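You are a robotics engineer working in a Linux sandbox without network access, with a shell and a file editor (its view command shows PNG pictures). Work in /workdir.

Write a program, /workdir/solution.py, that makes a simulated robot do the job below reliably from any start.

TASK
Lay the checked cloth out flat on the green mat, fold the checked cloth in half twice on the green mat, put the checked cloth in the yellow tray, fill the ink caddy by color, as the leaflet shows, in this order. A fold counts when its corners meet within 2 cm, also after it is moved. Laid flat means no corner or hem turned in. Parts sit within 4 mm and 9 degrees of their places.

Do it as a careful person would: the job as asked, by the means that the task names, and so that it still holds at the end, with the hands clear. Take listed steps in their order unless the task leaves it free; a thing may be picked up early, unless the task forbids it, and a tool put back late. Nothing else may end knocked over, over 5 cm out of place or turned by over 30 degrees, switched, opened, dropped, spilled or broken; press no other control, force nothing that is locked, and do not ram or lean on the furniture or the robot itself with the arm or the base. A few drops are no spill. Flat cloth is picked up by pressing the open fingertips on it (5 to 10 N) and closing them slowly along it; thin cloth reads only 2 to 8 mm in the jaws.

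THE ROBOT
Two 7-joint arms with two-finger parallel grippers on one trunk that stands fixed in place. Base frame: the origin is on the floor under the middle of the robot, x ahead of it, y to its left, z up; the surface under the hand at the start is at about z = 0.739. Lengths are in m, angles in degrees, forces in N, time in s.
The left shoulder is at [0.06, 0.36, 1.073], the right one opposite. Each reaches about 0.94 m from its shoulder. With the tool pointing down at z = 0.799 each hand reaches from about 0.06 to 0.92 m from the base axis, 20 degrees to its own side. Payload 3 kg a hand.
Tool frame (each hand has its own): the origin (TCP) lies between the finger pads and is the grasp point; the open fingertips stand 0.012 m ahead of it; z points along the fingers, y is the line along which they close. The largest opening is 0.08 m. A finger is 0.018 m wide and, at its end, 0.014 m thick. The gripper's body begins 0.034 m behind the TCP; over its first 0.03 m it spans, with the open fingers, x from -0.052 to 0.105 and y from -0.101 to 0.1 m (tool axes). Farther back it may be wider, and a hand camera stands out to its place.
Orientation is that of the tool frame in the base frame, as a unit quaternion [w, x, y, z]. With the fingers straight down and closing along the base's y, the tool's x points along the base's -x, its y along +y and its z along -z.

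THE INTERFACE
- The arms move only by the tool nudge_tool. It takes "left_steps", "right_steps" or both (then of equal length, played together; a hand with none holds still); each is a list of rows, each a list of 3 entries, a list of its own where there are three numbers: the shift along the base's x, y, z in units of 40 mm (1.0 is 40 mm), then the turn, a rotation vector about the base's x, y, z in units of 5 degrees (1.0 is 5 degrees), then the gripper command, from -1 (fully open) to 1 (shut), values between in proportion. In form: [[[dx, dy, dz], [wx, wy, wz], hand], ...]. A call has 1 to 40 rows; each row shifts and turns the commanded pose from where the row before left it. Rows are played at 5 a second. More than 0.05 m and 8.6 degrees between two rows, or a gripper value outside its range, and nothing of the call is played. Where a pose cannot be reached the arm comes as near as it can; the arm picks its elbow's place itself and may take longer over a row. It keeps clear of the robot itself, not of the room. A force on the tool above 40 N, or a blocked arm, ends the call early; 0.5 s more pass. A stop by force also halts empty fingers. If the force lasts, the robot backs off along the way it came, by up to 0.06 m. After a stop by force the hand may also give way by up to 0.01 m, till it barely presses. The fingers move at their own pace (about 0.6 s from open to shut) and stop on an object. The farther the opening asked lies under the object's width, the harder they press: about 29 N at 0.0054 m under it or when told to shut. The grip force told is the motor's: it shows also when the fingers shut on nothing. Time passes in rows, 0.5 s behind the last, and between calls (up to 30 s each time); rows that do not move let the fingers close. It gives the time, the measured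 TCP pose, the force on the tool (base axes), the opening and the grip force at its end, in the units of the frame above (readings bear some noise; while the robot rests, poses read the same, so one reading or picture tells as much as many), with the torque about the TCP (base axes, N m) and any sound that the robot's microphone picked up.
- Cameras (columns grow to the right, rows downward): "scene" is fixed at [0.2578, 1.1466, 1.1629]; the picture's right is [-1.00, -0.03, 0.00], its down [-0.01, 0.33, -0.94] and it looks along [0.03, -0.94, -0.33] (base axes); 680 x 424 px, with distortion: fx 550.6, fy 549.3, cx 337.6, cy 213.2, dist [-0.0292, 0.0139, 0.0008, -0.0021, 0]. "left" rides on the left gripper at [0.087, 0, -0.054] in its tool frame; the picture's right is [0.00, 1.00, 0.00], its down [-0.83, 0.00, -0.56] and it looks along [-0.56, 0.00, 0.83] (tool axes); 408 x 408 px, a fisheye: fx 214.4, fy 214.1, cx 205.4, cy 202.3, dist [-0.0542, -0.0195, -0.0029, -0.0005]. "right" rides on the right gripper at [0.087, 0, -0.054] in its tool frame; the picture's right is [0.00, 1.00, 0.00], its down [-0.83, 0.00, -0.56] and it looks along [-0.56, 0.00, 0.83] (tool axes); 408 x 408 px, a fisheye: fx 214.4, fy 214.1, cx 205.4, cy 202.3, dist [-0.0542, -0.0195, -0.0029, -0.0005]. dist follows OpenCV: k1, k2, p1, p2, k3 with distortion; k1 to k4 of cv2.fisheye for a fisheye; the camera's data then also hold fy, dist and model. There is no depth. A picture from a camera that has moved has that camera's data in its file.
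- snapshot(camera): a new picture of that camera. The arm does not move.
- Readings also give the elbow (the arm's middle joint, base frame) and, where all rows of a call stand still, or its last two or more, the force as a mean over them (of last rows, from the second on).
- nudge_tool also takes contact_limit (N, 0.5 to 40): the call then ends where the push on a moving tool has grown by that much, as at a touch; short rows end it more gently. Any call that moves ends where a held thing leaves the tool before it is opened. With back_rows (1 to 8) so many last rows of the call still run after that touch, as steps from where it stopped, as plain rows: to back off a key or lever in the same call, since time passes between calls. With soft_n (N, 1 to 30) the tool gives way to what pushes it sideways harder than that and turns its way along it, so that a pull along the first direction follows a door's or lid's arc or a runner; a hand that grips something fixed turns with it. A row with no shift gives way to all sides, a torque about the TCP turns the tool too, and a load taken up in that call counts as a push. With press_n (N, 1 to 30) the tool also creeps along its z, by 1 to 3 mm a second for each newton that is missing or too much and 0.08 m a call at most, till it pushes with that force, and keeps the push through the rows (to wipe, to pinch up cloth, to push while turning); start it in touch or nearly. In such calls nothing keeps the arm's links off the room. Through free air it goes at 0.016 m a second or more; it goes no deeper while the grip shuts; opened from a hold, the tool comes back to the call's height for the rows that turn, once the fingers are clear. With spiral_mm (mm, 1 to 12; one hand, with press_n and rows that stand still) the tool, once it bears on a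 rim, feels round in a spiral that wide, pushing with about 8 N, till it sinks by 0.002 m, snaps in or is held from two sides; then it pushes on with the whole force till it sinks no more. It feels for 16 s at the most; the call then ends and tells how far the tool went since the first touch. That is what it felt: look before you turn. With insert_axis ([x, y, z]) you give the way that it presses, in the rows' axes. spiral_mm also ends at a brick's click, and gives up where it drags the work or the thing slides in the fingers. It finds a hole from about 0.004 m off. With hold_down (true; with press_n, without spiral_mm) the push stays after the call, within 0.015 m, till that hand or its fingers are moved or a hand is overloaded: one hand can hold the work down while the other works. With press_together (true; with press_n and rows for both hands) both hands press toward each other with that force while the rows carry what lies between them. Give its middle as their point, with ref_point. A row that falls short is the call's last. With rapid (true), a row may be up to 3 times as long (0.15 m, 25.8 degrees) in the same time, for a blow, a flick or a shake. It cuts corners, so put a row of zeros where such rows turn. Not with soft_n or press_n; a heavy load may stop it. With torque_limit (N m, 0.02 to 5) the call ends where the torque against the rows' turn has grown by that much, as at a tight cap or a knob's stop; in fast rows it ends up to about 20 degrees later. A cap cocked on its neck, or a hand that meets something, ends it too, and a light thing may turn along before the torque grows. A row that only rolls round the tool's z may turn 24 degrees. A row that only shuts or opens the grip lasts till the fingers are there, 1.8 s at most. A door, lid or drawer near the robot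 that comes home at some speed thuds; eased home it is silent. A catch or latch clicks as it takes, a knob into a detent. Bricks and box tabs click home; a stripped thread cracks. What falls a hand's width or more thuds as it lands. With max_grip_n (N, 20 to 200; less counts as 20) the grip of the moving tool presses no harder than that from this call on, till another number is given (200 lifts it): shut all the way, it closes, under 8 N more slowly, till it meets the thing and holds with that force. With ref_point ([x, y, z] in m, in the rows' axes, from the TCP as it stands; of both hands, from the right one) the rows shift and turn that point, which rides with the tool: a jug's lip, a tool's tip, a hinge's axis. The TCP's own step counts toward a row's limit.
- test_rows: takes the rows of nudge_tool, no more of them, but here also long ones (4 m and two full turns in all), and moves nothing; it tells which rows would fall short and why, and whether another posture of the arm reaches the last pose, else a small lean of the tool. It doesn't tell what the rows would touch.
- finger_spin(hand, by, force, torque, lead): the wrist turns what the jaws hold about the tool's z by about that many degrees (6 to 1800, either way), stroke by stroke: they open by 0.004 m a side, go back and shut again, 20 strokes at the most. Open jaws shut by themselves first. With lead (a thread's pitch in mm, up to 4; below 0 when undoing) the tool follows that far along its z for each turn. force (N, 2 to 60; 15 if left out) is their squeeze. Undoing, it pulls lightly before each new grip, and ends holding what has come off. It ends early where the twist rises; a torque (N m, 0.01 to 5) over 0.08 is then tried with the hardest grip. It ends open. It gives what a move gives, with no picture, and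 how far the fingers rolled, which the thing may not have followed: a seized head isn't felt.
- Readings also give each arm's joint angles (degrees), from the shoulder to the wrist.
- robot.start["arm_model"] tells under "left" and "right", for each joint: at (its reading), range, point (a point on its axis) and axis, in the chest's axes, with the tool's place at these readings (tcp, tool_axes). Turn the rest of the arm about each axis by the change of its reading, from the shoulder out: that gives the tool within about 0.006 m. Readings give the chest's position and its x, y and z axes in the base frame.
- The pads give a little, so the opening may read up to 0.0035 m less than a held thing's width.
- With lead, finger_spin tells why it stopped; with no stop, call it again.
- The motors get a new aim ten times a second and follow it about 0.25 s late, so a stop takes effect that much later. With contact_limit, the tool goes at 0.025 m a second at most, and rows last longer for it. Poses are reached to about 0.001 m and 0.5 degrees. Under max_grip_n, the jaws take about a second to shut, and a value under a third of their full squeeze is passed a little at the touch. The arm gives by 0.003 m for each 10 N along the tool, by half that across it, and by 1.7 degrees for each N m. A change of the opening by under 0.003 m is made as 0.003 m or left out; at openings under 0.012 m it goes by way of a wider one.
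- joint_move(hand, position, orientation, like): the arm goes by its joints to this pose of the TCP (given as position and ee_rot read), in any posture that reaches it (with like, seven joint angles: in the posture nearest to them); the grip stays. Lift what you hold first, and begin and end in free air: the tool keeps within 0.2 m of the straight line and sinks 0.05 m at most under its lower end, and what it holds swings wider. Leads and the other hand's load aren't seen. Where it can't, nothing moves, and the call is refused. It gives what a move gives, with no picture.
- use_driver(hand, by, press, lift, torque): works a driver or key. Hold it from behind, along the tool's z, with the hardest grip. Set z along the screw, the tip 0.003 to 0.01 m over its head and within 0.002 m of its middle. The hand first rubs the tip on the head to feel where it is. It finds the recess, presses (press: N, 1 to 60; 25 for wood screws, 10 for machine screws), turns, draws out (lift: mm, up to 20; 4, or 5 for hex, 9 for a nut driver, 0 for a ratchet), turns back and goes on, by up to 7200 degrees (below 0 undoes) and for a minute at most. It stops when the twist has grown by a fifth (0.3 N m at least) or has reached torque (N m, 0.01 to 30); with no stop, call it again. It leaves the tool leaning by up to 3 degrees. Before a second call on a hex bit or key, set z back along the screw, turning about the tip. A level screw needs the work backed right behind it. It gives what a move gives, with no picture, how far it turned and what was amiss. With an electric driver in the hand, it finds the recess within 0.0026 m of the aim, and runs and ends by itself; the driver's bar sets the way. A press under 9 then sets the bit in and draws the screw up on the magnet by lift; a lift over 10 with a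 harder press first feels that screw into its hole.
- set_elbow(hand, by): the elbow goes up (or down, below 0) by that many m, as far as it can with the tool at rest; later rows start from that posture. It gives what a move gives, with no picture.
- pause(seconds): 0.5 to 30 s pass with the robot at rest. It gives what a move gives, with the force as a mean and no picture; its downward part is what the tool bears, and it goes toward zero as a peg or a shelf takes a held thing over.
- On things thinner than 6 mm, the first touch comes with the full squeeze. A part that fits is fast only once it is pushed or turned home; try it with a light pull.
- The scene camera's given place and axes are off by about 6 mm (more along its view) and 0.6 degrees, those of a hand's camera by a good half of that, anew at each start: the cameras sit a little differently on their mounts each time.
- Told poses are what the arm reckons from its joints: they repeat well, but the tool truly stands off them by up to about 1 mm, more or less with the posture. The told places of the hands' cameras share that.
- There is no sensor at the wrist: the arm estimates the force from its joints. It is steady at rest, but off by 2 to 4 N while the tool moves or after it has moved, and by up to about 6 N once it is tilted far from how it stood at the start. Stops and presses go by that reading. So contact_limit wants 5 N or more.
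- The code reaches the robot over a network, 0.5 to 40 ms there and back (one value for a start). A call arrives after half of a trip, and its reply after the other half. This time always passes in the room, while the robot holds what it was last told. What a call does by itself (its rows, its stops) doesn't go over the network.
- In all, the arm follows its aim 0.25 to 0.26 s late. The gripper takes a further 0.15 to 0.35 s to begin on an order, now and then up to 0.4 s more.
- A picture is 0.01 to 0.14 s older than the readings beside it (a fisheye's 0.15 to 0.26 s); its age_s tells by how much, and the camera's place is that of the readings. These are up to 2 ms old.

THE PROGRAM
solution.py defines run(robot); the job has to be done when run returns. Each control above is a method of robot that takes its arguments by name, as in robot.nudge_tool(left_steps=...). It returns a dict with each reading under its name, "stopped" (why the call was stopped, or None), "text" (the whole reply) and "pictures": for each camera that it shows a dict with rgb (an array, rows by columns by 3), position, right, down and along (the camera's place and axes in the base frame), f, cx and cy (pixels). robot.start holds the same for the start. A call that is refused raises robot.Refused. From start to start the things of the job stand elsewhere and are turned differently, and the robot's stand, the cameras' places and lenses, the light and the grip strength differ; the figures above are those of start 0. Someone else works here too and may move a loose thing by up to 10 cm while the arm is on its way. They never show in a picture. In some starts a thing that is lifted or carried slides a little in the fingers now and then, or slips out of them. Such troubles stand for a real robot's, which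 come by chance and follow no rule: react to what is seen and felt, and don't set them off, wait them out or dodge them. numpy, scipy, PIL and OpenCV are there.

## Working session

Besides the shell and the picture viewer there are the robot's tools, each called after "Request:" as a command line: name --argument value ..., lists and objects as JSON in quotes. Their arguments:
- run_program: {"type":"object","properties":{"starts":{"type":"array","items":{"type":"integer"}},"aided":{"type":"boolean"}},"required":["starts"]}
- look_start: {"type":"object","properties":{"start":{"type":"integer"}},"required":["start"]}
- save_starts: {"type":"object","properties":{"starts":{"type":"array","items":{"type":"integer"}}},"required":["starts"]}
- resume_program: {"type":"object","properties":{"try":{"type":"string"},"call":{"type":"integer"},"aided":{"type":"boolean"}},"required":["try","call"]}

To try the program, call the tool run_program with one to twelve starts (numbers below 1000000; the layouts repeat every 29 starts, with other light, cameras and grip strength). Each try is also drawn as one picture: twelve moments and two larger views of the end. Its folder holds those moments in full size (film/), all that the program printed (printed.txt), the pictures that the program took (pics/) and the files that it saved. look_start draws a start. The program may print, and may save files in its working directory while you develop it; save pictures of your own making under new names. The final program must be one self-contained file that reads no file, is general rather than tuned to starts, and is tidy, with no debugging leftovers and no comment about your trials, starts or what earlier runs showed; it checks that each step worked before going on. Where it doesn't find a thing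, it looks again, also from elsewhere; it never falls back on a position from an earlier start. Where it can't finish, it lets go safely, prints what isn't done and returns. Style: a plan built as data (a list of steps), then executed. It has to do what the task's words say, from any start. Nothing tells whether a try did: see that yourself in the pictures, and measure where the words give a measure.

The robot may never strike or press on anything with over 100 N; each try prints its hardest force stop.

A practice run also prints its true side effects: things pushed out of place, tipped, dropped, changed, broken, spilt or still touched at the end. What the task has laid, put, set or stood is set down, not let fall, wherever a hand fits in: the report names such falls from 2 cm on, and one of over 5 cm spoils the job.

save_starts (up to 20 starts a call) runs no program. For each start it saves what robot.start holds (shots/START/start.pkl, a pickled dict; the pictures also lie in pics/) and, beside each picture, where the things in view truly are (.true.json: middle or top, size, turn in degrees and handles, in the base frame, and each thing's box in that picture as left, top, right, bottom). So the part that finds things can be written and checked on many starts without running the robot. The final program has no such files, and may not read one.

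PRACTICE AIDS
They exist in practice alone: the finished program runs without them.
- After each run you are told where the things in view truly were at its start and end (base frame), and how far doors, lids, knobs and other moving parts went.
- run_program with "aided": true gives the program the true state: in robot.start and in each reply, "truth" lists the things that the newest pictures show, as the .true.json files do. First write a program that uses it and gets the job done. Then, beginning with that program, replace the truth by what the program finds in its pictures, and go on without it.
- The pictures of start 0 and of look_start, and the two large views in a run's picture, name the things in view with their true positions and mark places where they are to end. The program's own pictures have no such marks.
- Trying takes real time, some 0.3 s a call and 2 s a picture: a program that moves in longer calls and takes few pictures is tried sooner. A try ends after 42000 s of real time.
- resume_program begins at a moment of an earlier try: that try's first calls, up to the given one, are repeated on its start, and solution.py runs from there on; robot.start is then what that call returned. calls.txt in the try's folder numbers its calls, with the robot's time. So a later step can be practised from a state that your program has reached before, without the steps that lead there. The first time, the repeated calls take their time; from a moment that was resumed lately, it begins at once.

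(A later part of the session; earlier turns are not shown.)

```bash
cd /workdir && cat src/50_sight.py src/60_cloth.py
```

```text
# ---------------------------------------------------------------- seeing the cloth and the tray

CLOTH_SIDE = 0.302
CLOTH_THICKNESS = 0.0011
CHECK_PERIOD = CLOTH_SIDE / 12
TRAY_SIDE = 0.195
TRAY_RIM = 0.028
TRAY_FLOOR = 0.004


def table_view(table, pictures, z, cell):
    """The mat and the table to its left in the plan view, in true colours: grid, colours and what is in view."""
    mat = table.mat
    grid = Grid(Rect(mat.world([0.125, 0.22]), np.array([0.65, 0.96]), mat.yaw), cell)
    rgb, seen = plan_view(pictures, grid, z)
    return grid, without_cast(rgb, seen & (mat.inset(grid.xy) < -0.01)), seen


def tray_in(table, picture):
    """The tray's rim, fitted to those of its edges that nothing covers; None where too little of it shows."""
    grid, rgb, seen = table_view(table, [picture], table.z + TRAY_RIM, 0.002)
    patches = grid.patches(grid.opened(grid.closed(seen & (yellowness(rgb) > 0.1), 0.004), 0.004), 0.3 * TRAY_SIDE ** 2)
    if not patches:
        return None
    outline = grid.outline(patches[0])
    covered = grid.grown(~seen, 0.006) | grid.grown(grid.opened(redness(rgb) > 0.2, 0.002), 0.022)
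    edges = outline[grid.read(covered, outline) < 0.5]
    box = Rect.around(outline)

    def placed(v):
        return Rect(box.centre + v[:2] / 1000, np.full(2, TRAY_SIDE), box.yaw + v[2])

    def misses(v):
        return 1000 * np.r_[placed(v).inset(edges), np.minimum(placed(v).inset(outline), 0)]

    tray = placed(least_squares(misses, np.zeros(3), loss="soft_l1").x)
    return tray if np.sum(np.abs(tray.inset(edges)) < 0.005) * grid.cell > 1.5 * TRAY_SIDE else None


class Sight:
    """The cloth as the pictures show it in the plan view."""

    def __init__(self, table, pictures, height=0.002):
        grid, rgb, seen = table_view(table, pictures, table.mat_z + height, 0.0015)
        self.grid, self.seen, self.pictures = grid, seen, pictures
        yellow = grid.opened(seen & (yellowness(rgb) > 0.1), 0.006)
        self.laundry = grid.opened(seen & (blueness(rgb) > 0.1) & (table.mat.inset(grid.xy) < -0.005), 0.004)
        self.red = red = np.where(seen, redness(rgb), 0.0)
        checks = grid.opened(red > 0.2, 0.002)
        checked = grid.closed((red > 0.07) & grid.grown(checks, 0.012), 0.014)
        inset = table.mat.inset(grid.xy)
        mask = seen & (greenness(rgb) < 0.1) & (checked | (inset > 0.005)) & ~yellow & ~self.laundry
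        patches = grid.patches(grid.opened(mask, 0.003) & grid.grown(checks, 0.03), 0.003)
        if not patches:
            raise Trouble("the cloth is not to be seen")
        self.mask = ndimage.binary_fill_holes(patches[0])
        self.area = grid.area(self.mask)
        self.middle = grid.xy[self.mask].mean(0)
        self.outline = grid.outline(self.mask)
        self.edges = self.outline[grid.read(grid.grown(seen, -0.005), self.outline) > 0.5]
        self.rect = Rect.along(self.outline).seen_along(table.mat.yaw)

    def extent(self, frame, aside):
        """Where the cloth begins and ends along the frame's first axis, that far aside of it."""
        local = frame.local(self.outline)
        band = local[np.abs(local[:, 1] - aside) < 0.012, 0]
        if not (np.any(band < 0) and np.any(band > 0)):
            raise Trouble("the cloth does not lie as it should")
        return np.median(band[band < 0]), np.median(band[band > 0])

    def halfway(self, frame, aside):
        """The place along the frame's first axis that has as many checks before it as behind it."""
        begin, end = self.extent(frame, aside)
        band = Grid(Rect(frame.world([(begin + end) / 2, aside]), np.array([end - begin - 0.004, CHECK_PERIOD]),
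                         frame.yaw), 0.001)
        stripes = self.grid.read(self.red, band.xy).mean(1)
        along = frame.local(band.xy[:, 0])[:, 0]
        wave = (stripes - ndimage.gaussian_filter1d(stripes, 20)) * np.exp(-2j * np.pi * along / CHECK_PERIOD)
        phase = np.unwrap(np.angle(ndimage.gaussian_filter1d(wave, 14, mode="constant")))
        count = along / CHECK_PERIOD + phase / (2 * np.pi)
        stripe_edge = np.round(count[0] + count[-1] - 0.5) / 2 + 0.25
        return np.interp(stripe_edge, count, along)

    def corners(self):
        """The outline's outermost points towards the corners of its rectangle."""
        outward = np.sign(self.rect.local(self.rect.corners()))
        return self.outline[(self.rect.local(self.outline) @ outward.T).argmax(0)]

    def corner_gaps(self):
        """How far the cloth stays from each corner of its rectangle."""
        return cKDTree(self.outline).query(self.rect.corners())[0]

    def follow(self, frame, outline):
        """Where a frame has gone, judged by a part of the outline that was seen with it before."""
        local, edges = frame.local(outline), cKDTree(self.edges)

        def moved(v):
            return Rect(frame.centre + v[:2] / 1000, frame.size, frame.yaw + v[2] / 2)

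        def misses(v):
            return np.r_[edges.query(moved(v).world(local))[0] * 1000, 0.1 * v]

        v = np.zeros(3)
        for scale in (6.0, 1.5):
            v = least_squares(misses, v, loss="cauchy", f_scale=scale).x
        return moved(v)


# ---------------------------------------------------------------- handling the cloth

@dataclass
class Bite:
    """How the fingers take cloth at an edge."""
    width: float
    outside: float
    roll: float
    least: float


PLEAT = Bite(width=0.044, outside=-0.004, roll=0.0, least=0.001)
TWO_LAYERS = Bite(width=0.052, outside=0.005, roll=1.5, least=0.0026)
SPINE = Bite(width=0.066, outside=0.005, roll=2.5, least=0.004)


class Fingers:
    """What the fingers do to cloth: pinch, pat, slide and let go."""
    HOVER = 0.028

    def __init__(self, table):
        self.table, self.arms = table, table.arms

    def at_edge(self, edge, inward, r, bite):
        """The pose for a bite at a point of an edge, rolled so that the outer finger comes down to the mat."""
        pose = on_tips(edge + inward * (bite.width / 2 - bite.outside), self.table.mat_z, r)
        return pose.turned(turn(np.cross(at(inward, 0), UP), bite.roll), pose.tip)

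    def hover(self, poses, opening, clearance=0.09):
        self.table.travel({hand: pose.raised(self.HOVER) for hand, pose in poses.items()}, opening, clearance)

    def land(self, poses):
        for hand in poses:
            self.arms.swing_elbow_out(hand)
        self.arms.move({hand: pose.raised(0.009) for hand, pose in poses.items()}, 0.05)
        for hand, pose in poses.items():
            if not self.arms.touch_down(hand, pose.raised(-0.012)):
                raise Trouble("the fingers met no surface")

    def pinch(self, poses, width, inward=(0.0, 0.0)):
        """Presses the open fingers on the cloth and closes them along it. Given inward, the inner one stays put."""
        self.land(poses)
        for _ in range(4):
            openings = np.linspace(width, 0.0, int(width / 0.0039) + 2).repeat(2)
            tracks = {hand: [(Pose(self.arms.pose(hand).p + at(inward, 0) * (width - opening) / 2, pose.r), opening)
                             for opening in openings] for hand, pose in poses.items()}
            if not self.arms.play(tracks, press_n=8):
                break
            width = max(self.arms.opening(hand) for hand in poses)
        self.arms.move({hand: self.arms.pose(hand).raised(0.01) for hand in poses}, 0.05, opening=0.0)

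    def holding(self, hands, least=PLEAT.least):
        return all(self.arms.opening(hand) >= least for hand in hands)

    def carry(self, paths):
        """Takes the held cloth along a list of poses for each hand."""
        while self.arms.play({hand: [(pose, 0.0) for pose in path] for hand, path in paths.items()}):
            hand, path = next(iter(paths.items()))
            reached = int(np.argmin([self.arms.pose(hand).gap(pose)[0] for pose in path]))
            if not self.holding(paths) or reached == len(path) - 1:
                break
            paths = {hand: path[reached + 1:] for hand, path in paths.items()}
        if not self.holding(paths):
            raise Trouble("the cloth slipped from the fingers")

    def draw(self, goals, speed=0.1):
        self.arms.move(goals, speed, within=0.008)
        if not self.holding(goals):
            raise Trouble("the cloth slipped from the fingers")

    def unpleat(self, hands, ahead):
        """Lets go with the fingers pressed down, so that the front one draws the pleat out ahead."""
        poses = {hand: self.arms.pose(hand) for hand in hands}
        self.land({hand: on_tips(pose.tip, self.table.mat_z, pose.r) for hand, pose in poses.items()})
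        self.arms.play({hand: [(self.arms.pose(hand).shifted(at(ahead, 0) * 0.55 * opening), opening)
                               for opening in np.arange(0.012, 0.06, 0.005)] for hand in hands}, press_n=3)
        self.arms.lift(hands, self.HOVER)

    def let_go(self, hands, ahead):
        """Opens the fingers a little, towards the side that the held fold is to fall on."""
        self.arms.play({hand: [(self.arms.pose(hand).shifted(at(ahead, 0) * (opening / 2 - 0.004)), opening)
                               for opening in (0.012, 0.018, 0.024, 0.03)] for hand in hands})
        self.arms.lift(hands, 0.05)

    def pat(self, spots, yaw, layers, opening=0.02, floor=None):
        """Presses the cloth flat at each of the spots."""
        floor = self.table.mat_z if floor is None else floor
        hand, rs = self.table.stance(spots, [yaw])
        self.table.make_room(hand, min(spots, key=lambda xy: SIDE[hand] * xy[1]))
        poses = [on_tips(xy, floor + layers * CLOTH_THICKNESS - 0.001, r) for xy, r in zip(spots, rs)]
        self.hover({hand: poses[0]}, opening)
        track = []
        for last, pose in zip(poses[:1] + poses, poses):
            shares = np.linspace(0, 1, int(np.ceil(last.gap(pose)[0] / 0.04)) + 1)[1:]
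            track += [last.towards(pose, share).raised(self.HOVER) for share in shares]
            track += [pose.raised(height) for height in (0.024, 0.014, 0.005, 0.0, 0.0, 0.0, 0.016, self.HOVER)]
        self.arms.play({hand: [(pose, opening) for pose in track]})

    def slide(self, starts, goals, opening):
        """Presses the fingertips on the cloth at their starts and slides it along with them to their goals."""
        self.hover(starts, opening)
        self.land(starts)
        rows = int(max(max(distance / 0.01, angle / 3, 3) for distance, angle in (starts[h].gap(goals[h]) for h in starts)))
        sunk = {hand: self.arms.pose(hand).p[2] - starts[hand].p[2] for hand in starts}
        self.arms.play({hand: [(starts[hand].towards(goals[hand], share).raised(sunk[hand]), opening)
                               for share in np.r_[0, np.linspace(0, 1, rows + 1)]] for hand in starts}, press_n=5)
        self.arms.lift(starts, self.HOVER)


class Cloth:
    """The steps of the job that concern the cloth."""
    HOME = np.array([0.0, 0.03])

    def __init__(self, table):
        self.table, self.arms, self.fingers = table, table.arms, Fingers(table)

    def look(self, spots, height=0.22, thickness=0.002, hand=None):
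        hand = hand or self.table.nearer_hand(np.mean(spots, 0))
        return Sight(self.table, [self.table.look_at(hand, xy, height, self.table.mat.yaw) for xy in spots], thickness)

    def look_at_mat(self):
        return self.look(self.table.mat.world(self.HOME + [[-0.025, 0.0]]), 0.27)

    def is_flat(self, sight):
        return sight.rect.size.min() > CLOTH_SIDE - 0.012 and sight.corner_gaps().max() < 0.013

    def draw_onto_mat(self, sight):
        """Takes the spread cloth behind its leading corner and draws it past the tray and up onto the mat."""
        table, mat, grid = self.table, self.table.mat, sight.grid
        corner = sight.rect.world(sight.rect.size * [0.5, -0.5])
        usable = grid.grown(sight.mask, -0.035)
        tray = tray_in(table, sight.pictures[0])
        if tray:
            usable &= tray.inset(grid.xy) < -0.05
        spots = grid.xy[usable]
        spot = spots[np.linalg.norm(spots - corner - np.array([-0.06, 0.045]) @ sight.rect.axes, axis=1).argmin()]
        behind = sight.rect.local(spot) - sight.rect.local(corner)
        goal = mat.world(self.HOME + behind + np.array([0.5, -0.5]) * CLOTH_SIDE - [0.07, 0.0])
        bend = mat.world([mat.local(spot)[0] + 0.005, mat.local(goal)[1] + 0.04])
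        way = [spot, (spot + bend) / 2, bend, goal]
        hand, rs = table.stance([*way[:-1], goal + mat.axes[0] * 0.03], [mat.yaw + 90])
        pose = on_tips(spot, table.z, rs[0])
        table.make_room(hand, min(spot, goal, key=lambda xy: SIDE[hand] * xy[1]))
        self.fingers.hover({hand: pose}, PLEAT.width)
        self.fingers.pinch({hand: pose}, PLEAT.width)
        for xy, r, height in zip(way, rs, (0.035, 0.03, 0.015, 0.01)):
            self.fingers.draw({hand: on_tips(xy, table.mat_z + height, r)})
        self.fingers.unpleat([hand], mat.axes[0])

    def square_up(self, sight):
        """Draws the spread cloth to its place on the mat by its two far corners."""
        table, mat = self.table, self.table.mat
        starts, goals = {}, {}
        for hand, corner in zip(HANDS, sight.corners()[[0, 3]]):
            inward = np.array([-0.025, -0.03 * SIDE[hand]])
            start = corner + inward @ sight.rect.axes
            goal = mat.world(self.HOME + inward + np.array([1, SIDE[hand]]) * CLOTH_SIDE / 2)
            _, (r, _) = table.stance([goal, start], [mat.yaw - SIDE[hand] * yaw for yaw in (35, 60, 90)], [hand])
            starts[hand], goals[hand] = on_tips(start, table.mat_z, r), on_tips(goal, table.mat_z, r)
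        table.travel({hand: pose.shifted([0, 0.05 * SIDE[hand], 0.12]) for hand, pose in starts.items()})
        self.fingers.slide(starts, goals, 0.012)

    def lay_flat(self):
        mat = self.table.mat
        self.draw_onto_mat(self.look([mat.world([-0.02, 0.38])], 0.3))
        self.square_up(self.look_at_mat())

    def fold(self, sight, piece, grips, bite, hem):
        """Carries the piece's hind edge onto its front edge. Grips give each hand's offset, yaw and lean."""
        table, fingers = self.table, self.fingers
        ahead = piece.axes[0]
        starts, ends, upright = {}, {}, {}
        for hand, (aside, yaw, lean) in grips.items():
            hind, front = sight.extent(piece, aside)
            upright[hand] = table.leaning(hand, piece.world([[hind, aside], [front - hem, aside]]), yaw, lean)
            starts[hand] = fingers.at_edge(piece.world([hind, aside]), ahead, upright[hand], bite)
            ends[hand] = [front - hem, aside]
        fingers.hover(starts, bite.width)
        fingers.pinch(starts, bite.width, ahead)
        if not fingers.holding(grips, bite.least):
            raise Trouble("the fingers did not catch the edge")
        starts = {hand: self.arms.pose(hand) for hand in grips}

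        def arcs(frame, shares):
            paths = {}
            for hand in grips:
                end = on_tips(frame.world(ends[hand]), table.mat_z + 0.01, turn(UP, frame.yaw - piece.yaw) * upright[hand])
                paths[hand] = [starts[hand].towards(end, (1 - np.cos(angle)) / 2).raised(0.09 * np.sin(angle))
                               for angle in np.pi * shares]
            return paths

        fingers.carry(arcs(piece, np.arange(1, 14) / 24))
        lying = sight.outline[piece.local(sight.outline)[:, 0] > 0.06]
        moved = Sight(table, [self.arms.picture(hand) for hand in grips]).follow(piece, lying)
        fingers.carry(arcs(moved, np.arange(14, 25) / 24))
        self.unroll_hem(grips, moved.axes[0], hem)
        return moved

    def unroll_hem(self, hands, ahead, hem):
        """Opens the fingers forwards and strokes the turned-back hem over with the hind one."""
        ahead = at(ahead, 0)
        tracks = {}
        for hand in hands:
            pose = self.arms.pose(hand)
            end = pose.turned(turn(np.cross(ahead, UP), 12), pose.tip).shifted(ahead * (hem + 0.002))
            tracks[hand] = [(pose.shifted(ahead * shift), opening) for shift, opening in ((0, 0.02), (0.004, 0.028))]
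            tracks[hand] += [(pose.towards(end, share), 0.036) for share in np.r_[0.12, 0.12, np.linspace(0.12, 1, 9)]]
        self.arms.play(tracks)
        self.arms.lift(hands, 0.05)

    def fold_once(self):
        """Lifts the cloth by its middle line, so that the halves hang together, and lays it down trailing."""
        table, fingers, mat = self.table, self.fingers, self.table.mat
        piece = self.look_at_mat().rect
        lane = Rect(mat.world(self.HOME + [np.clip(0.565 - mat.centre[0], -0.015, 0.065), 0.0]), MAT_SIZE, mat.yaw)
        aside = {hand: 0.086 * SIDE[hand] for hand in HANDS}
        upright = {hand: table.leaning(hand, lane.world([[x, aside[hand]] for x in (-0.1, 0.1)]),
                                       lane.yaw - 90 * SIDE[hand], 10.0) for hand in HANDS}

        def pose(hand, frame, along, height):
            return on_tips(frame.world([along, aside[hand]]), table.mat_z + height,
                           turn(UP, frame.yaw - lane.yaw) * upright[hand])

        table.travel({hand: pose(hand, piece, 0, 0.13).shifted([0, 0.06 * SIDE[hand], 0]) for hand in HANDS}, PLEAT.width)
        grips = {hand: pose(hand, piece, Sight(table, [self.arms.picture(hand)]).halfway(piece, aside[hand]), 0)
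                 for hand in HANDS}
        fingers.hover(grips, PLEAT.width)
        fingers.pinch(grips, PLEAT.width)
        fingers.draw({hand: pose(hand, piece, 0.02, 0.08) for hand in HANDS})
        fingers.draw({hand: pose(hand, lane, 0.11, 0.16) for hand in HANDS})
        fingers.carry({hand: [pose(hand, lane, along, np.interp(along, [-0.08, 0.04, 0.12], [0.008, 0.115, 0.138]))
                              for along in np.linspace(0.1, -0.1, 23)] for hand in HANDS})
        fingers.let_go(HANDS, -lane.axes[0])
        fingers.pat(lane.world([[-0.108, y] for y in np.linspace(0.12, -0.12, 4)]), lane.yaw, 2)

    def fold_again(self):
        mat = self.table.mat
        sight = self.look(mat.world(self.HOME + [[0.0, -0.12], [0.0, 0.12]]), 0.22, 0.004)
        piece = sight.rect.seen_along(mat.yaw - 90)
        hand = self.table.nearer_hand(piece.centre)
        self.table.make_room(hand, piece.world([0.1 * SIDE[hand], 0]))
        piece = self.fold(sight, piece, {hand: (ASIDE, piece.yaw + 90, 0.0)}, TWO_LAYERS, hem=HEM)
        spots = [[0.03, y] for y in (0.055, 0.0, -0.055)] + [[0.105, -0.055], [0.105, 0.0], [0.105, 0.055], [0.12, 0.06]]
        self.fingers.pat(piece.world(spots), piece.yaw + 90, 4)

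    def find_tray(self, hand):
        table = self.table
        spot = table.mat.world([0.15, 0.34])
        for height in (0.3, 0.22):
            tray = tray_in(table, table.look_at(hand, spot, height, table.mat.yaw))
            spot = tray.centre
        return tray

    def stow(self):
        table, fingers, mat = self.table, self.fingers, self.table.mat
        hand = table.nearer_hand(mat.world([0.1, 0.17]))
        tray = self.find_tray(hand).seen_along(mat.yaw + 90)
        sight = self.look([mat.world(self.HOME + [-0.02, -0.03])], 0.22, 0.006, hand)
        packet = sight.rect.seen_along(mat.yaw + 90)
        aside = -0.015
        hind, spine = sight.extent(packet, aside)
        floor, end = table.z + TRAY_FLOOR, spine - hind - SPINE.width + SPINE.outside - 0.062
        r = table.leaning(hand, [packet.centre, tray.world([end + 0.02, aside])], tray.yaw - 90)
        pose = fingers.at_edge(packet.world([spine, aside]), -packet.axes[0], turn(UP, packet.yaw - tray.yaw) * r, SPINE)
        fingers.hover({hand: pose}, SPINE.width)
        fingers.pinch({hand: pose}, SPINE.width, -packet.axes[0])
        fingers.draw({hand: self.arms.pose(hand).shifted(at(packet.axes[0] * -0.02, 0.07))})
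        for along, height in ((-0.15, 0.11), (-0.05, 0.11), (end - 0.035, 0.06), (end - 0.012, 0.035), (end, 0.012)):
            fingers.draw({hand: on_tips(tray.world([along, aside]), floor + height, r)}, 0.08)
        fingers.let_go([hand], tray.axes[0])
        fingers.pat(tray.world([[0.03, aside], [0.045, 0.05], [0.045, -0.05], [-0.045, -0.055]]), tray.yaw - 90, 4, floor=floor)
        self.look([tray.centre], 0.17, 0.008, hand)
```

```bash
cd /workdir && cat src/70_parts.py
```

```text
# ---------------------------------------------------------------- seeing the caddy and its parts

COLOURS = ("pink", "yellow", "blue")
WHITE, WOOD, GREEN, DARK, OWN, AIR = range(3, 9)
USUAL_PAINTS = np.array([[200, 125, 150], [180, 150, 30], [40, 60, 130], [160, 160, 160], [135, 100, 68],
                         [55, 110, 75]], np.float32)
CADDY_SIZE = np.array([0.158, 0.17])
CADDY_HEIGHT = 0.022
POCKET_DEPTH = 0.009
COLUMNS = (0.054, 0.0, -0.054)
BAR_ROWS = (0.0305, -0.0225)
BAR_SIZE = np.array([0.008, 0.032])
FINE, COARSE = 0.0005, 0.0012


class Kind:
    """A part's shape about its middle. The profile runs from the foot up: height, half width, paint up to there."""

    def __init__(self, name, row, grip, profile, square=False):
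        self.name, self.row, self.square = name, row, square
        levels, self.halves, paints = np.array(profile).T
        self.height, self.width = levels[-1], 2 * self.halves.max()
        self.levels, self.grip, self.paints = levels - self.height / 2, grip - self.height / 2, paints.astype(int)
        around = heading(np.arange(0, 360, 22.5)).T
        around /= self.half_width(around)[:, None]
        self.surface = np.concatenate([at(around * self.width_at(level) / 2, level)
                                       for level in np.linspace(self.levels[0], self.levels[-1], 8)])
        self.radius = np.linalg.norm(self.surface, axis=1).max()

    def width_at(self, level):
        return 2 * np.interp(level, self.levels, self.halves, 0, 0)

    def half_width(self, local):
        x, y = local[..., 0], local[..., 1]
        return np.maximum(np.abs(x), np.abs(y)) if self.square else np.hypot(x, y)

    def contains(self, local):
        return self.half_width(local) < self.width_at(local[..., 2]) / 2

    def paint_at(self, local):
        paints = self.paints[np.clip(np.searchsorted(self.levels, local[..., 2]), 0, len(self.levels) - 1)]
        if self.square:
            paints[(local[..., 2] > 0) & (np.abs(np.hypot(local[..., 0], local[..., 1]) - 0.0068) < 0.002)] = WHITE
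        return np.where(self.contains(local), paints, AIR)

    def rest_height(self, r):
        return -r.apply(self.surface)[:, 2].min()

    def standing(self):
        return [turn(UP, yaw) for yaw in range(0, 90 if self.square else 1, 15)]

    def fallen(self):
        tilts = {90: 360, 180: 90} if self.square else {62: 360, 92: 360}
        return [turn(UP, yaw) * turn([0, 1, 0], tilt) for tilt, period in tilts.items() for yaw in range(0, period, 20)]


REFILL = Kind("refill", row=0.054, grip=0.029, profile=[
    (0, 0.011, OWN), (0.011, 0.011, OWN), (0.026, 0.011, WHITE), (0.0335, 0.011, OWN), (0.039, 0.007, OWN),
    (0.0495, 0.007, WHITE), (0.060, 0.0025, WHITE)])
DAUBER = Kind("dauber", row=0.004, grip=0.038, profile=[
    (0, 0.014, OWN), (0.0065, 0.014, OWN), (0.0115, 0.014, WOOD), (0.019, 0.0085, WOOD), (0.0335, 0.011, OWN),
    (0.045, 0.011, OWN), (0.052, 0.006, OWN)])
CUBE = Kind("cube", row=-0.051, grip=0.0245, square=True, profile=[
    (0, 0.016, DARK), (0.007, 0.0165, DARK), (0.018, 0.0165, OWN), (0.021, 0.015, OWN)])
KINDS = (REFILL, DAUBER, CUBE)


@dataclass(eq=False)
class Part:
    """The pose is that of the part's middle; None while its place is unknown."""
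    kind: Kind
    colour: int
    pose: Pose = None

    @property
    def name(self):
        return f"{COLOURS[self.colour]} {self.kind.name}"

    @property
    def pocket(self):
        return np.array([self.kind.row, COLUMNS[self.colour]])

    @property
    def axis(self):
        return self.pose.r.apply(UP)

    @property
    def tilt(self):
        return np.degrees(np.arccos(np.clip(self.axis[2], -1, 1)))

    @property
    def upright(self):
        return self.tilt < 8

    def surface(self):
        return self.pose.p + self.pose.r.apply(self.kind.surface)


def chroma(rgb):
    """A colour's hue as a direction and its strength as a length."""
    red, green, blue = np.moveaxis(rgb, -1, 0)
    return np.stack([1.5 * (red - green), blue - green], -1) / (rgb.max(-1, keepdims=True) + 8)


def edge_field(image, faint):
    """Each pixel's edge as a vector at twice its angle, which comes near length 1 well above the faint slope."""
    down, right = np.gradient(image.astype(np.float32), axis=(0, 1))
    doubled = np.stack([(down ** 2 - right ** 2).sum(-1), 2 * (down * right).sum(-1)], -1)
    return doubled / ((down ** 2 + right ** 2).sum(-1, keepdims=True) + np.float32(faint ** 2))


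def caddy_paints(local):
    """The paints of the empty caddy's top, at points in its own axes."""
    paints = np.where((np.abs(local) < CADDY_SIZE / 2).all(-1), WOOD, WHITE)
    for colour, column in enumerate(COLUMNS):
        for row in BAR_ROWS:
            paints[(np.abs(local - [row, column]) < BAR_SIZE / 2).all(-1)] = colour
        for kind in KINDS:
            paints[kind.half_width(local - [kind.row, column]) < kind.width / 2 + 0.001] = colour
    return paints


@cache
def caddy_edges(swing):
    """The edges of the caddy's top when it is turned by swing: the crosswise ones and the lengthwise ones."""
    paints = caddy_paints(Grid(Rect(np.zeros(2), CADDY_SIZE + 0.008, -swing), FINE).xy)
    lines = edge_field(cv2.GaussianBlur((paints == WOOD) * 1.0, (0, 0), 1.5)[..., None], 0.6)
    return lines * (lines[..., :1] > 0), lines * (lines[..., :1] < 0)


def rough_caddy(table, picture):
    """The caddy's place from its pattern, and the colours that the paints have in this light; None if it isn't seen."""
    grid = Grid(Rect(picture.eye[:2], np.full(2, 0.6), table.mat.yaw), 0.003)
    rgb, seen = picture.colours(at(grid.xy, table.z + CADDY_HEIGHT))
    shades = chroma(without_cast(rgb, seen))
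    shades[~seen] = 0
    best, caddy = 0.55, None
    for yaw in table.mat.yaw + np.arange(-180, 180, 3):
        patch = Grid(Rect(np.zeros(2), np.full(2, 0.201), table.mat.yaw - yaw), grid.cell)
        match = cv2.matchTemplate(shades, chroma(USUAL_PAINTS)[caddy_paints(patch.xy)], cv2.TM_CCOEFF_NORMED)
        if match.max() > best:
            corner = np.array(np.unravel_index(match.argmax(), match.shape))
            best, caddy = match.max(), Rect(grid.world(corner + (patch.shape[0] - 1) / 2), CADDY_SIZE, yaw)
    if caddy is None:
        return None
    paints = caddy_paints(caddy.local(grid.xy))
    near = seen & (caddy.inset(grid.xy) > -0.03) & (table.mat.inset(grid.xy) < -0.005)
    samples = [rgb[grid.grown(near & (paints == paint), -0.003)] for paint in range(GREEN)]
    if min(map(len, samples)) < 20:
        return None
    palette = np.array([np.median(sample, 0) for sample in samples])
    return caddy, np.vstack([palette, USUAL_PAINTS[GREEN] * palette[WHITE] / USUAL_PAINTS[WHITE]])


class View:
    """A picture read as paints: for each pixel, how much it looks like each of them or like its surroundings."""

    def __init__(self, picture, palette):
        self.picture = picture
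        balance = palette[WHITE].mean() / palette[WHITE]
        rgb = cv2.GaussianBlur(picture.rgb, (0, 0), 0.7) * balance
        self.tones = np.log(rgb + 20)
        shades, pure = chroma(rgb), chroma(palette * balance)[:, None, None]
        strength = np.clip((shades * pure).sum(-1) / ((pure ** 2).sum(-1) + 1e-6), 0.75, 1.4)
        surroundings = chroma(cv2.medianBlur(picture.rgb.astype(np.uint8), 141) * balance)
        distances = ((shades - np.concatenate([strength[..., None] * pure, surroundings[None]])) ** 2).sum(-1)
        dark = np.clip(2.5 - 12 * rgb.max(-1) / np.percentile(rgb[picture.clear > 0], 85), 0, 1)
        *looks, self.plain = np.exp((distances.min(0) - distances) / 0.025) * (1 - dark)
        self.looks = np.array([*looks, dark], np.float32)
        self.free = self.gains = None

    def expect(self, paints, others=()):
        """Sets what each paint would explain beyond the expected ones, leaving out what other parts cover."""
        free = np.ones(self.plain.shape, np.uint8)
        for part in others:
            cv2.fillConvexPoly(free, cv2.convexHull(np.round(self.picture.pixels(part.surface())).astype(np.int32)), 0)
        self.free = cv2.erode(free, None, iterations=2) * self.picture.clear
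        expected = np.take_along_axis(self.looks, np.broadcast_to(paints, free.shape)[None], 0)[0]
        self.gains = (self.looks - np.maximum(expected, self.plain)) * self.free
        self.gains[WHITE] = 0
        return self

    def expect_bare(self, table, caddy, others=()):
        pixels = np.stack(np.indices(self.plain.shape)[::-1], -1)
        paints = caddy_paints(caddy.local(self.picture.on_level(pixels, table.z + CADDY_HEIGHT)))
        ground = self.picture.on_level(pixels, table.z)
        paints[(paints == WHITE) & (caddy.inset(ground) > 0)] = WOOD
        paints[(paints == WHITE) & (table.mat.inset(ground) > 0)] = GREEN
        return self.expect(paints, others)

    def read(self, image, points):
        return cv2.remap(image.astype(np.float32), self.picture.pixels(points).astype(np.float32), None, cv2.INTER_LINEAR)

    def blots(self, colour, z):
        """The spots of the level z where this colour shows and is not expected."""
        found = ndimage.binary_opening(self.gains[colour] > 0.4)
        count, _, stats, middles = cv2.connectedComponentsWithStats(found.astype(np.uint8))
        spots = self.picture.on_level(middles[1:][stats[1:, cv2.CC_STAT_AREA] > 40], z)
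        return spots[np.linalg.norm(spots - self.picture.eye, axis=1) < 1.45 * (self.picture.eye[2] - z), :2]

    def fit_caddy(self, caddy, z):
        """The caddy's place near the given one, and the share of its lengthwise or crosswise edges, if less, that show."""
        grid = Grid(Rect(caddy.centre, CADDY_SIZE + 0.022, caddy.yaw), FINE)
        free = self.read(self.free, at(grid.xy, z))
        edges = edge_field(self.read(self.tones, at(grid.xy, z)), 0.08) * free[..., None]
        fits = []
        for swing in np.arange(-3, 3.1, 0.5):
            shares = np.array([cv2.matchTemplate(edges, lines, cv2.TM_CCORR)
                               / (cv2.matchTemplate(free, np.linalg.norm(lines, axis=-1), cv2.TM_CCORR) + 25)
                               for lines in caddy_edges(swing)])
            both = shares.mean(0)
            peak = ndimage.center_of_mass(np.exp((both - both.max()) / 0.02))
            moved = Rect(caddy.world((peak - (np.array(both.shape) - 1) / 2) * FINE), CADDY_SIZE, caddy.yaw + swing)
            fits.append((both.max(), moved, shares.min(0).flat[both.argmax()]))
        return max(fits, key=lambda fit: fit[0])[1:]


class Window:
    """A small square of a view about a point, in which a part's drawing is tried at many places at once."""

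    def __init__(self, view, centre, half, cell):
        self.eye, self.centre, self.cell = view.picture.eye, centre, cell
        self.along = unit(centre - self.eye)
        across = unit(np.cross(self.along, view.picture.axes[:, 1]))
        self.axes = np.array([across, np.cross(self.along, across)])
        points = self.points(half)
        self.free = view.read(view.free, points)
        self.gains = [view.read(gain, points) for gain in view.gains]
        self.blur = max(0.7, np.linalg.norm(centre - self.eye) / view.picture.focal[0] / cell)
        self.edges = edge_field(view.read(view.tones, points), 0.05 / self.blur) * self.free[..., None]

    def points(self, half):
        steps = np.arange(-round(half / self.cell), round(half / self.cell) + 1) * self.cell
        return self.centre + np.stack(np.meshgrid(steps, steps, indexing="ij"), -1) @ self.axes

    def drawing(self, kind, r):
        """The paints that the part would show at the window's centre."""
        points = self.points(kind.radius + 0.003)
        rays = (points - self.eye) / np.linalg.norm(self.centre - self.eye) @ r.as_matrix()
        points = (points - self.centre) @ r.as_matrix()
        depths = np.full(points.shape[:2] + (1,), kind.radius)
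        for depth in np.arange(kind.radius, -kind.radius, -self.cell):
            depths[kind.contains(points + depth * rays)] = depth
        return kind.paint_at(points + depths * rays)

    def evidence(self, part, r, middles):
        """For each place of the part's middle: painted area borne out and in view, outline borne out and in view."""
        paints = self.drawing(part.kind, r)
        masks = {paint: (paints == paint).astype(np.float32) for paint in (OWN, WOOD, DARK, WHITE, AIR)}
        lines = edge_field(cv2.GaussianBlur(np.dstack(list(masks.values())), (0, 0), self.blur), 1 / self.blur)

        def tried(image, pattern):
            return cv2.matchTemplate(image, pattern, cv2.TM_CCORR) * self.cell ** 2

        painted = sum(tried(self.gains[part.colour if paint == OWN else paint], masks[paint]) for paint in (OWN, WOOD, DARK))
        totals = [painted, tried(self.free, masks[OWN] + masks[WOOD] + masks[DARK]),
                  tried(self.edges, lines), tried(self.free, np.linalg.norm(lines, axis=-1))]
        rays = middles - self.eye
        shifts = rays * ((self.centre - self.eye) @ self.along / (rays @ self.along))[:, None] @ self.axes.T
        index = shifts / self.cell + (len(painted) - 1) / 2
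        return np.array([ndimage.map_coordinates(total, index.T, order=1, mode="nearest") for total in totals])


@dataclass
class Match:
    """How well a pose explains the pictures: the shares of the part's paint and of its outline that they bear out."""
    pose: Pose
    paint: float
    outline: float

    @property
    def score(self):
        return 0.3 * self.paint + self.outline


def best_match(views, part, turns, xy, floor, reach, cell):
    """The best of the part's poses that rest on the floor within reach of xy, turned in one of the given ways."""
    spots = Grid(Rect(xy, np.full(2, 2 * reach), 0.0), 0.7 * cell).xy.reshape(-1, 2)
    centre = at(xy, floor + part.kind.rest_height(turns[0]))
    windows = [Window(view, centre, part.kind.radius + 1.5 * reach + 0.008, cell) for view in views]
    windows = [window for window in windows if window.free.mean() > 0.1] or windows[:1]
    matches = []
    for r in turns:
        middles = at(spots, floor + part.kind.rest_height(r))
        area, shown, outline, drawn = sum(window.evidence(part, r, middles) for window in windows)
        tries = Match(None, area / (shown + 5e-5), outline / (drawn + 5e-6))
        k = tries.score.argmax()
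        matches.append(Match(Pose(middles[k], r), tries.paint[k], tries.outline[k]))
    return max(matches, key=lambda match: match.score)


def refined(views, part, match, floor, cell):
    """The match improved by small turns of the part."""
    for step in (8.0, 4.0, 2.0):
        r = match.pose.r
        swings = [turn(UP, 0)]
        if part.kind.square or r.apply(UP)[2] < 0.99:
            swings += [turn(UP, step), turn(UP, -step)]
        if not part.kind.square and r.apply(UP)[2] < 0.99:
            swings += [turn(np.cross(UP, r.apply(UP)), angle) for angle in (step, -step)]
        if len(swings) > 1 or step == 2.0:
            match = best_match(views, part, [swing * r for swing in swings], match.pose.p[:2], floor, 0.004, cell)
    return match
```

```bash
cd /workdir && cat src/80_caddy.py
```

```text
# ---------------------------------------------------------------- filling the caddy

BODY_CORNERS = np.array(list(product((-0.052, 0.105), (-0.101, 0.101), (-0.034, -0.1))))


def hand_clearance(pose, opening, points, floor):
    """How far the fingers and the gripper's body stay from the points, and the body from the floor."""
    x, y, z = pose.r.inv().apply(points - pose.p).T
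    low, high = BODY_CORNERS.min(0), BODY_CORNERS.max(0)
    thickness = np.clip(FINGER_THICKNESS + 0.33 * (FINGERTIP - z), FINGER_THICKNESS, 0.027)
    fingers = np.maximum.reduce([np.abs(x) - 0.0105, np.abs(y) - opening / 2 - thickness, z - FINGERTIP + 0.008])
    body = np.maximum.reduce([low[0] - x, x - high[0], np.abs(y) - high[1], z - high[2]])
    return min(fingers.min(), body.min(), pose.p[2] + pose.r.apply(BODY_CORNERS)[:, 2].min() - floor)


class Caddy:
    """Knows where the caddy and its parts are."""
    EXPECTED = ((0.1, -0.33), (0.02, -0.22), (0.02, -0.45), (0.1, 0.0), (-0.1, -0.33), (0.1, -0.55))
    SEARCH_ROUNDS = (((-0.07, 0.0), (-0.19, 0.075), (-0.19, -0.075)),
                     ((-0.2, -0.2), (-0.05, -0.17), (0.06, -0.08), (0.06, 0.08), (-0.05, 0.17), (-0.2, 0.2)),
                     ((-0.2, 0.33), (-0.03, 0.31), (-0.25, 0.0), (-0.03, -0.31), (-0.2, -0.33)))

    def __init__(self, table):
        self.table, self.arms = table, table.arms
        self.parts = [Part(kind, colour) for kind in KINDS for colour in range(len(COLOURS))]
        self.seated = []
        self.hand = self.rect = self.palette = None

    @property
    def top(self):
        return self.table.z + CADDY_HEIGHT

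    def loose(self):
        return [part for part in self.parts if part not in self.seated]

    def others(self, part=None):
        return [other for other in self.parts if other is not part and other.pose]

    def seat_of(self, part):
        return Pose(at(self.rect.world(part.pocket), self.top - POCKET_DEPTH + part.kind.height / 2), turn(UP, self.rect.yaw))

    def floor_at(self, xy):
        if self.rect.inset(xy) > 0:
            return self.top
        return self.table.mat_z if self.table.mat.inset(xy) > 0 else self.table.z

    def obstacles(self, part):
        """Points on the other parts, on the caddy and on a slope behind it, where the leaflet stands."""
        slope = Grid(Rect(np.array([0.2, 0.2]), np.array([0.2, 0.7]), 0.0), 0.015).xy.reshape(-1, 2)
        return np.concatenate([at(Grid(self.rect, 0.006).xy.reshape(-1, 2), self.top),
                               at(self.rect.world(slope), self.table.z + 1.5 * (slope[:, 0] - 0.1)),
                               *(other.surface() for other in self.others(part))])

    def view(self):
        return View(self.arms.picture(self.hand), self.palette)

    def look_at(self, local, height=0.2):
        return View(self.table.look_at(self.hand, self.rect.world(local), height, self.table.mat.yaw), self.palette)

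    def follow(self, view):
        """Corrects the caddy's place by a view; tells whether the caddy is still about where it was."""
        rect, share = view.expect(WOOD, self.others()).fit_caddy(self.rect, self.top)
        if share < 0.2:
            return False
        self.rect = rect
        for part in self.seated:
            part.pose = self.seat_of(part)
        return True

    def find(self):
        table = self.table
        spots = ([self.rect.centre] if self.rect else []) + list(table.mat.world(self.EXPECTED))
        for spot in spots:
            hand = self.hand or table.nearer_hand(spot)
            picture = table.look_at(hand, spot, 0.22, table.mat.yaw)
            found = rough_caddy(table, picture)
            if found:
                self.hand, self.rect = hand, found[0]
                self.palette = found[1] if self.palette is None else self.palette
                if self.follow(View(picture, self.palette)):
                    return
        raise Trouble("the caddy is not to be seen")

    def fit_camera(self):
        """Turns the hand over the caddy, and corrects the camera's mount so that all its views agree."""
        arms, hand = self.arms, self.hand
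        pictures, corners = [], []
        for swing, ahead, height in ((-55, 0.0, 0.1), (0, 0.09, 0.15), (0, 0.02, 0.1), (55, 0.0, 0.1), (120, 0.0, 0.11)):
            yaw = self.rect.yaw - swing * SIDE[hand]
            pose = Pose(at(self.rect.centre + ahead * heading(yaw), self.table.z + height), facing(yaw))
            view = View(self.table.look_from(hand, pose), self.palette).expect(WOOD)
            z, rect, share = max(((z, *view.fit_caddy(self.rect, z)) for z in self.top + np.arange(-3, 4) * 0.0015),
                                 key=lambda fit: fit[2])
            if share > 0.3:
                pictures.append(view.picture)
                corners.append(view.picture.pixels(at(rect.world(self.rect.local(self.rect.corners()) * 0.6), z)))

        def misses(v):
            rect = Rect(self.rect.centre + v[:2] / 100, CADDY_SIZE * 0.6, self.rect.yaw + 3 * v[2])
            for picture in pictures:
                picture.remount(v[3:] * MOUNT_SPREAD)
            return np.r_[np.ravel([picture.pixels(at(rect.corners(), self.top)) for picture in pictures]) - np.ravel(corners), 0.8 * v]

        if len(pictures) >= 4:
            arms.mount[hand] = least_squares(misses, np.zeros(9), loss="soft_l1").x[3:] * MOUNT_SPREAD

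    def candidates(self, views, colour):
        """The spots where a part of this colour may be."""
        spots = []
        for xy in np.concatenate([view.blots(colour, self.table.z + 0.025) for view in views]):
            if all(np.linalg.norm(xy - spot) > 0.015 for spot in spots):
                spots.append(xy)
        return spots

    def identify(self, views, fallen):
        """Gives each part whose place is unknown the pose that the views bear out best, if any."""
        for view in views:
            view.expect_bare(self.table, self.rect, self.others())
        offers = []
        for part in (part for part in self.parts if part.pose is None):
            turns = part.kind.standing() + (part.kind.fallen() if fallen else [])
            for xy in self.candidates(views, part.colour):
                near = sorted(views, key=lambda view: np.linalg.norm(view.picture.eye[:2] - xy))[:3]
                floors = {self.floor_at(xy + shift) for shift in 0.012 * heading(np.arange(0, 360, 90)).T}
                for floor in floors:
                    match = best_match(near, part, turns, xy, floor, 0.025 if fallen else 0.018, COARSE)
                    if match.paint > 0.1 and match.outline > 0.3:
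                        offers.append((part, refined(near, part, match, floor, COARSE)))
        for part, match in sorted(offers, key=lambda offer: -offer[1].paint - offer[1].outline):
            taken = any(np.linalg.norm((other.pose.p - match.pose.p)[:2]) < 0.021 for other in self.others())
            if part.pose is None and not taken and match.paint > 0.15 and match.outline > (0.38 if fallen else 0.48):
                part.pose = match.pose

    def find_parts(self):
        """Finds all parts that are not in their pockets, looking farther and farther about the caddy."""
        for part in self.loose():
            part.pose = None
        views = []
        for spots in self.SEARCH_ROUNDS:
            views += [self.look_at(local) for local in spots]
            for fallen in (False, True):
                self.identify(views, fallen)
                if all(part.pose for part in self.parts):
                    return

    def confirm_loose(self, part):
        """Corrects the part's place by a close look; tells whether it is still there."""
        views = [self.view().expect_bare(self.table, self.rect, self.others(part))]
        floor = part.pose.p[2] - part.kind.rest_height(part.pose.r)
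        match = best_match(views, part, [part.pose.r], part.pose.p[:2], floor, 0.005, COARSE)
        match = refined(views, part, match, floor, FINE)
        if match.paint < 0.1 or match.outline < 0.33:
            return False
        part.pose = match.pose
        return True

    def confirm_seated(self, part, views):
        seat = self.seat_of(part)
        for view in views:
            view.expect_bare(self.table, self.rect, self.others(part))
        match = best_match(views, part, [seat.r], seat.p[:2], self.top - POCKET_DEPTH, 0.008, FINE)
        return match.outline > 0.36 and np.linalg.norm(match.pose.p - seat.p) < 0.0035


@dataclass
class Transfer:
    """A way to move a part: the pose to take it in, and the hand's orientation as it is put down."""
    part: Part
    pick: Pose
    r: Rotation
    strain: float
    spot: np.ndarray = None


class Filler:
    """The step of the job that puts the parts into the caddy."""
    LEANS = (0, 7, -7, 14, -14, 21, -22, -30, -40)
    HOVER = 0.1
    SLACK = 0.014

    def __init__(self, table):
        self.table, self.arms, self.caddy = table, table.arms, Caddy(table)

    @property
    def hand(self):
        return self.caddy.hand

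    def over(self, pose):
        return pose.raised(max(self.table.z + self.HOVER - pose.p[2], 0.055))

    def grip_width(self, part):
        return part.kind.width if part.kind.square else part.kind.width_at(part.kind.grip)

    def strain(self, pose, opening, obstacles):
        """How awkward a pose is for the hand; infinite where it cannot be had."""
        clearance = hand_clearance(pose, opening, obstacles, self.table.z)
        if clearance < 0.0015 or self.arms.reserve(self.hand, pose, self.over(pose)) < 0.008:
            return np.inf
        return (max(1 - clearance / 0.012, 0) * 2 + np.hypot(*pose.r.apply(UP)[:2]) * 3
                + (wrap(pose.yaw - self.caddy.rect.yaw) / 150) ** 2)

    def picks(self, part):
        """The poses that the part can be taken in, each with its strain."""
        kind, obstacles = part.kind, self.caddy.obstacles(part)
        floor = part.pose.p[2] - kind.rest_height(part.pose.r)
        if kind.square:
            yaws = [angle_of(axis) + flip for axis in part.pose.r.as_matrix().T[:2] if abs(axis[2]) < 0.2 for flip in (90, 270)]
        else:
            yaws = self.caddy.rect.yaw + np.arange(0, 360, 15) if part.upright else angle_of(part.axis) + np.array([0, 180])
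        poses = []
        for r in (facing(yaw, lean) for yaw, lean in product(yaws, self.LEANS)):
            if kind.square and part.upright:
                poses.append(on_tips(part.pose.p, part.pose.p[2] + kind.grip - FINGERTIP, r))
            else:
                spot = part.pose.p + part.axis * (0.0 if kind.square else kind.grip)
                poses.append(Pose(at(spot, max(spot[2], on_tips(spot, floor + 0.002, r).p[2])), r))
        strains = [self.strain(pose, self.grip_width(part) + self.SLACK, obstacles) for pose in poses]
        return [(pose, strain) for pose, strain in zip(poses, strains) if strain < np.inf]

    def holding_pose(self, part, pick, r, xy, floor):
        """The hand's pose, turned to r, when the part taken at pick rests on the floor at xy."""
        swing = r * pick.r.inv()
        return Pose(at(xy, floor + part.kind.rest_height(swing * part.pose.r)) + swing.apply(pick.p - part.pose.p), r)

    def into_pocket(self, part):
        """The easiest transfer of the part straight into its pocket, or None."""
        caddy, obstacles, options = self.caddy, self.caddy.obstacles(part), []
        for pick, strain in self.picks(part) if part.upright else ():
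            for swing in (0, 90, -90, 180) if part.kind.square else (0, 20, -20, 45, -45):
                r = turn(UP, caddy.rect.yaw + swing - pick.yaw) * pick.r
                place = self.holding_pose(part, pick, r, caddy.rect.world(part.pocket), caddy.top - POCKET_DEPTH)
                options.append(Transfer(part, pick, r, strain + self.strain(place, self.grip_width(part) + 0.006, obstacles)))
        return min((option for option in options if option.strain < np.inf), key=lambda option: option.strain, default=None)

    def onto_mat(self, part):
        """The easiest transfer of the part to a free spot of the mat that leaves it most nearly upright, or None."""
        mat, obstacles, options = self.table.mat, self.caddy.obstacles(part), []
        spots = Grid(Rect(mat.centre, mat.size - 0.12, mat.yaw), 0.02).xy.reshape(-1, 2)
        room = np.minimum(cKDTree(obstacles[:, :2]).query(spots)[0], 0.14)
        spot = spots[np.argmin(np.abs(np.linalg.norm(spots - self.arms.shoulder[self.hand][:2], axis=1) - 0.52)
                               + 0.3 * np.linalg.norm(spots - part.pose.p[:2], axis=1) - 3 * room)]
        bearing = self.arms.bearing(self.hand, spot)
        picks = sorted(self.picks(part), key=lambda option: option[1])
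        for pick, strain in picks[:1] if part.upright else picks:
            for swing, lean in product((0, 60, -60, 120), [None] if part.upright else range(-56, 31, 4)):
                yaw = bearing - swing * SIDE[self.hand]
                r = turn(UP, yaw - pick.yaw) * pick.r if lean is None else facing(yaw, lean)
                tilt = np.degrees(np.arccos(np.clip((r * pick.r.inv()).apply(part.axis)[2], -1, 1)))
                if tilt < max(part.tilt - 45, 12):
                    place = self.holding_pose(part, pick, r, spot, self.table.mat_z)
                    options.append(Transfer(part, pick, r, strain + tilt / 2 + self.strain(place, 0.05, obstacles), spot))
        return min((option for option in options if option.strain < np.inf), key=lambda option: option.strain, default=None)

    def next_transfer(self):
        """The next move: the leaflet's next kind goes into its pockets, by way of the mat where it must."""
        loose = self.caddy.loose()
        due = [part for part in loose if part.kind is loose[0].kind and part.pose]
        if not due:
            raise Trouble(f"the {loose[0].name} is not to be seen")
        neighbours = sorted((part for part in loose if part.pose), key=lambda part: np.linalg.norm(part.pose.p - due[0].pose.p))
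        for way, parts in ((self.into_pocket, due), (self.onto_mat, due), *((self.onto_mat, [part]) for part in neighbours[1:3])):
            options = [option for option in map(way, parts) if option]
            if options:
                return min(options, key=lambda option: option.strain)
        raise Trouble(f"the fingers find no way to the {due[0].name}")

    def check_hold(self, part):
        if abs(self.arms.opening(self.hand) - self.grip_width(part)) > 0.0065:
            raise Trouble(f"the {part.name} is not in the fingers")

    def take(self, transfer):
        """Takes the part after a close look, and makes the transfer's pick the pose that it was taken in."""
        arms, hand, part = self.arms, self.hand, transfer.part
        self.table.make_room(hand, part.pose.p)
        self.table.travel({hand: self.over(transfer.pick)}, self.grip_width(part) + self.SLACK, self.HOVER)
        seen = part.pose
        if not self.caddy.confirm_loose(part):
            raise Trouble(f"the {part.name} is no longer where it was")
        swing = turn(UP, (part.pose.r * seen.r.inv()).as_rotvec(degrees=True)[2])
        pick = transfer.pick.turned(swing, seen.p).shifted(at(part.pose.p - seen.p, 0))
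        arms.move({hand: self.over(pick).raised(-0.01)}, 0.05, within=0.0015)
        if arms.touch_down(hand, pick, 7.0, 0.025):
            raise Trouble(f"the fingers met something beside the {part.name}")
        arms.set_opening([hand], 0.0)
        transfer.pick = arms.pose(hand)
        closing = transfer.pick.r.apply([0, 1, 0])
        part.pose = part.pose.shifted(closing * (closing @ (transfer.pick.p - part.pose.p)))
        self.check_hold(part)

    def carry(self, transfer, goal):
        """Takes the held part to the hand's goal, just high enough over what stands on the way."""
        arms, hand, part = self.arms, self.hand, transfer.part
        start, obstacles = arms.pose(hand), self.caddy.obstacles(part)
        beside = cKDTree(np.linspace(start.p[:2], goal.p[:2], 40)).query(obstacles[:, :2])[0]
        hanging = transfer.pick.p[2] - part.pose.p[2] + (part.kind.height / 2 if part.upright else part.kind.radius)
        z = max(obstacles[beside < 0.032, 2].max(initial=self.table.mat_z) + hanging + 0.015,
                obstacles[beside < 0.05, 2].max(initial=self.table.mat_z) + FINGERTIP + 0.012, start.p[2], goal.p[2])
        self.table.make_room(hand, goal.p)
        self.table.travel({hand: goal}, clearance=z - self.table.z, speed=0.15)
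        self.check_hold(part)

    def let_go(self, wider):
        arms, hand = self.arms, self.hand
        arms.set_opening([hand], arms.opening(hand) + wider)
        arms.move({hand: self.over(arms.pose(hand))}, 0.1)

    def set_down(self, transfer, spot):
        """Sets the held part on the mat, where it settles on its foot if it is upright enough."""
        place = self.holding_pose(transfer.part, transfer.pick, transfer.r, spot, self.table.mat_z)
        self.carry(transfer, place.raised(0.025))
        self.arms.touch_down(self.hand, place.raised(-0.003), 5.0)
        self.let_go(0.02)

    def insert(self, transfer):
        """Lowers the held part into its pocket, feeling for it if need be; tells whether it went in."""
        arms, hand, caddy, part = self.arms, self.hand, self.caddy, transfer.part
        yaw = caddy.rect.yaw

        def place():
            r = turn(UP, caddy.rect.yaw - yaw) * transfer.r
            return self.holding_pose(part, transfer.pick, r, caddy.rect.world(part.pocket), caddy.top - POCKET_DEPTH)

        self.carry(transfer, place().raised(POCKET_DEPTH + 0.035))
        if not caddy.follow(caddy.view()):
            caddy.find()
            return False
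        arms.move({hand: place().raised(POCKET_DEPTH + 0.015)}, 0.05, within=0.001)
        arms.touch_down(hand, place().raised(-0.001), 6.0)
        if arms.pose(hand).p[2] > place().p[2] + 0.004:
            arms.play({hand: [(arms.pose(hand), 0.0)] * 3}, press_n=8, spiral_mm=6)
        self.check_hold(part)
        return arms.pose(hand).p[2] < place().p[2] + 0.004

    def move(self, transfer):
        """Does a transfer; tells whether the part is then seen to sit in its pocket."""
        caddy, part = self.caddy, transfer.part
        aside = transfer if transfer.spot is not None else self.onto_mat(part)
        self.take(transfer)
        if transfer is aside or not self.insert(transfer):
            self.set_down(transfer, aside.spot if aside else part.pose.p[:2])
            return False
        self.let_go(0.007)
        part.pose = caddy.seat_of(part)
        view = caddy.view()
        return caddy.follow(view) and caddy.confirm_seated(part, [view])

    def fill(self):
        caddy = self.caddy
        calibrated = caddy.rect is not None
        caddy.find()
        if not calibrated:
            caddy.fit_camera()
        caddy.find_parts()
        for _ in range(3 * len(caddy.parts)):
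            if not caddy.loose():
                return
            transfer = self.next_transfer()
            if self.move(transfer):
                caddy.seated.append(transfer.part)
            else:
                caddy.find()
                caddy.find_parts()

    def is_filled(self):
        caddy = self.caddy
        caddy.find()
        views = [caddy.look_at((-0.07, aside), 0.18) for aside in (0.035, -0.035)]
        caddy.seated = [part for part in caddy.parts if caddy.confirm_seated(part, views)]
        return not caddy.loose()
```

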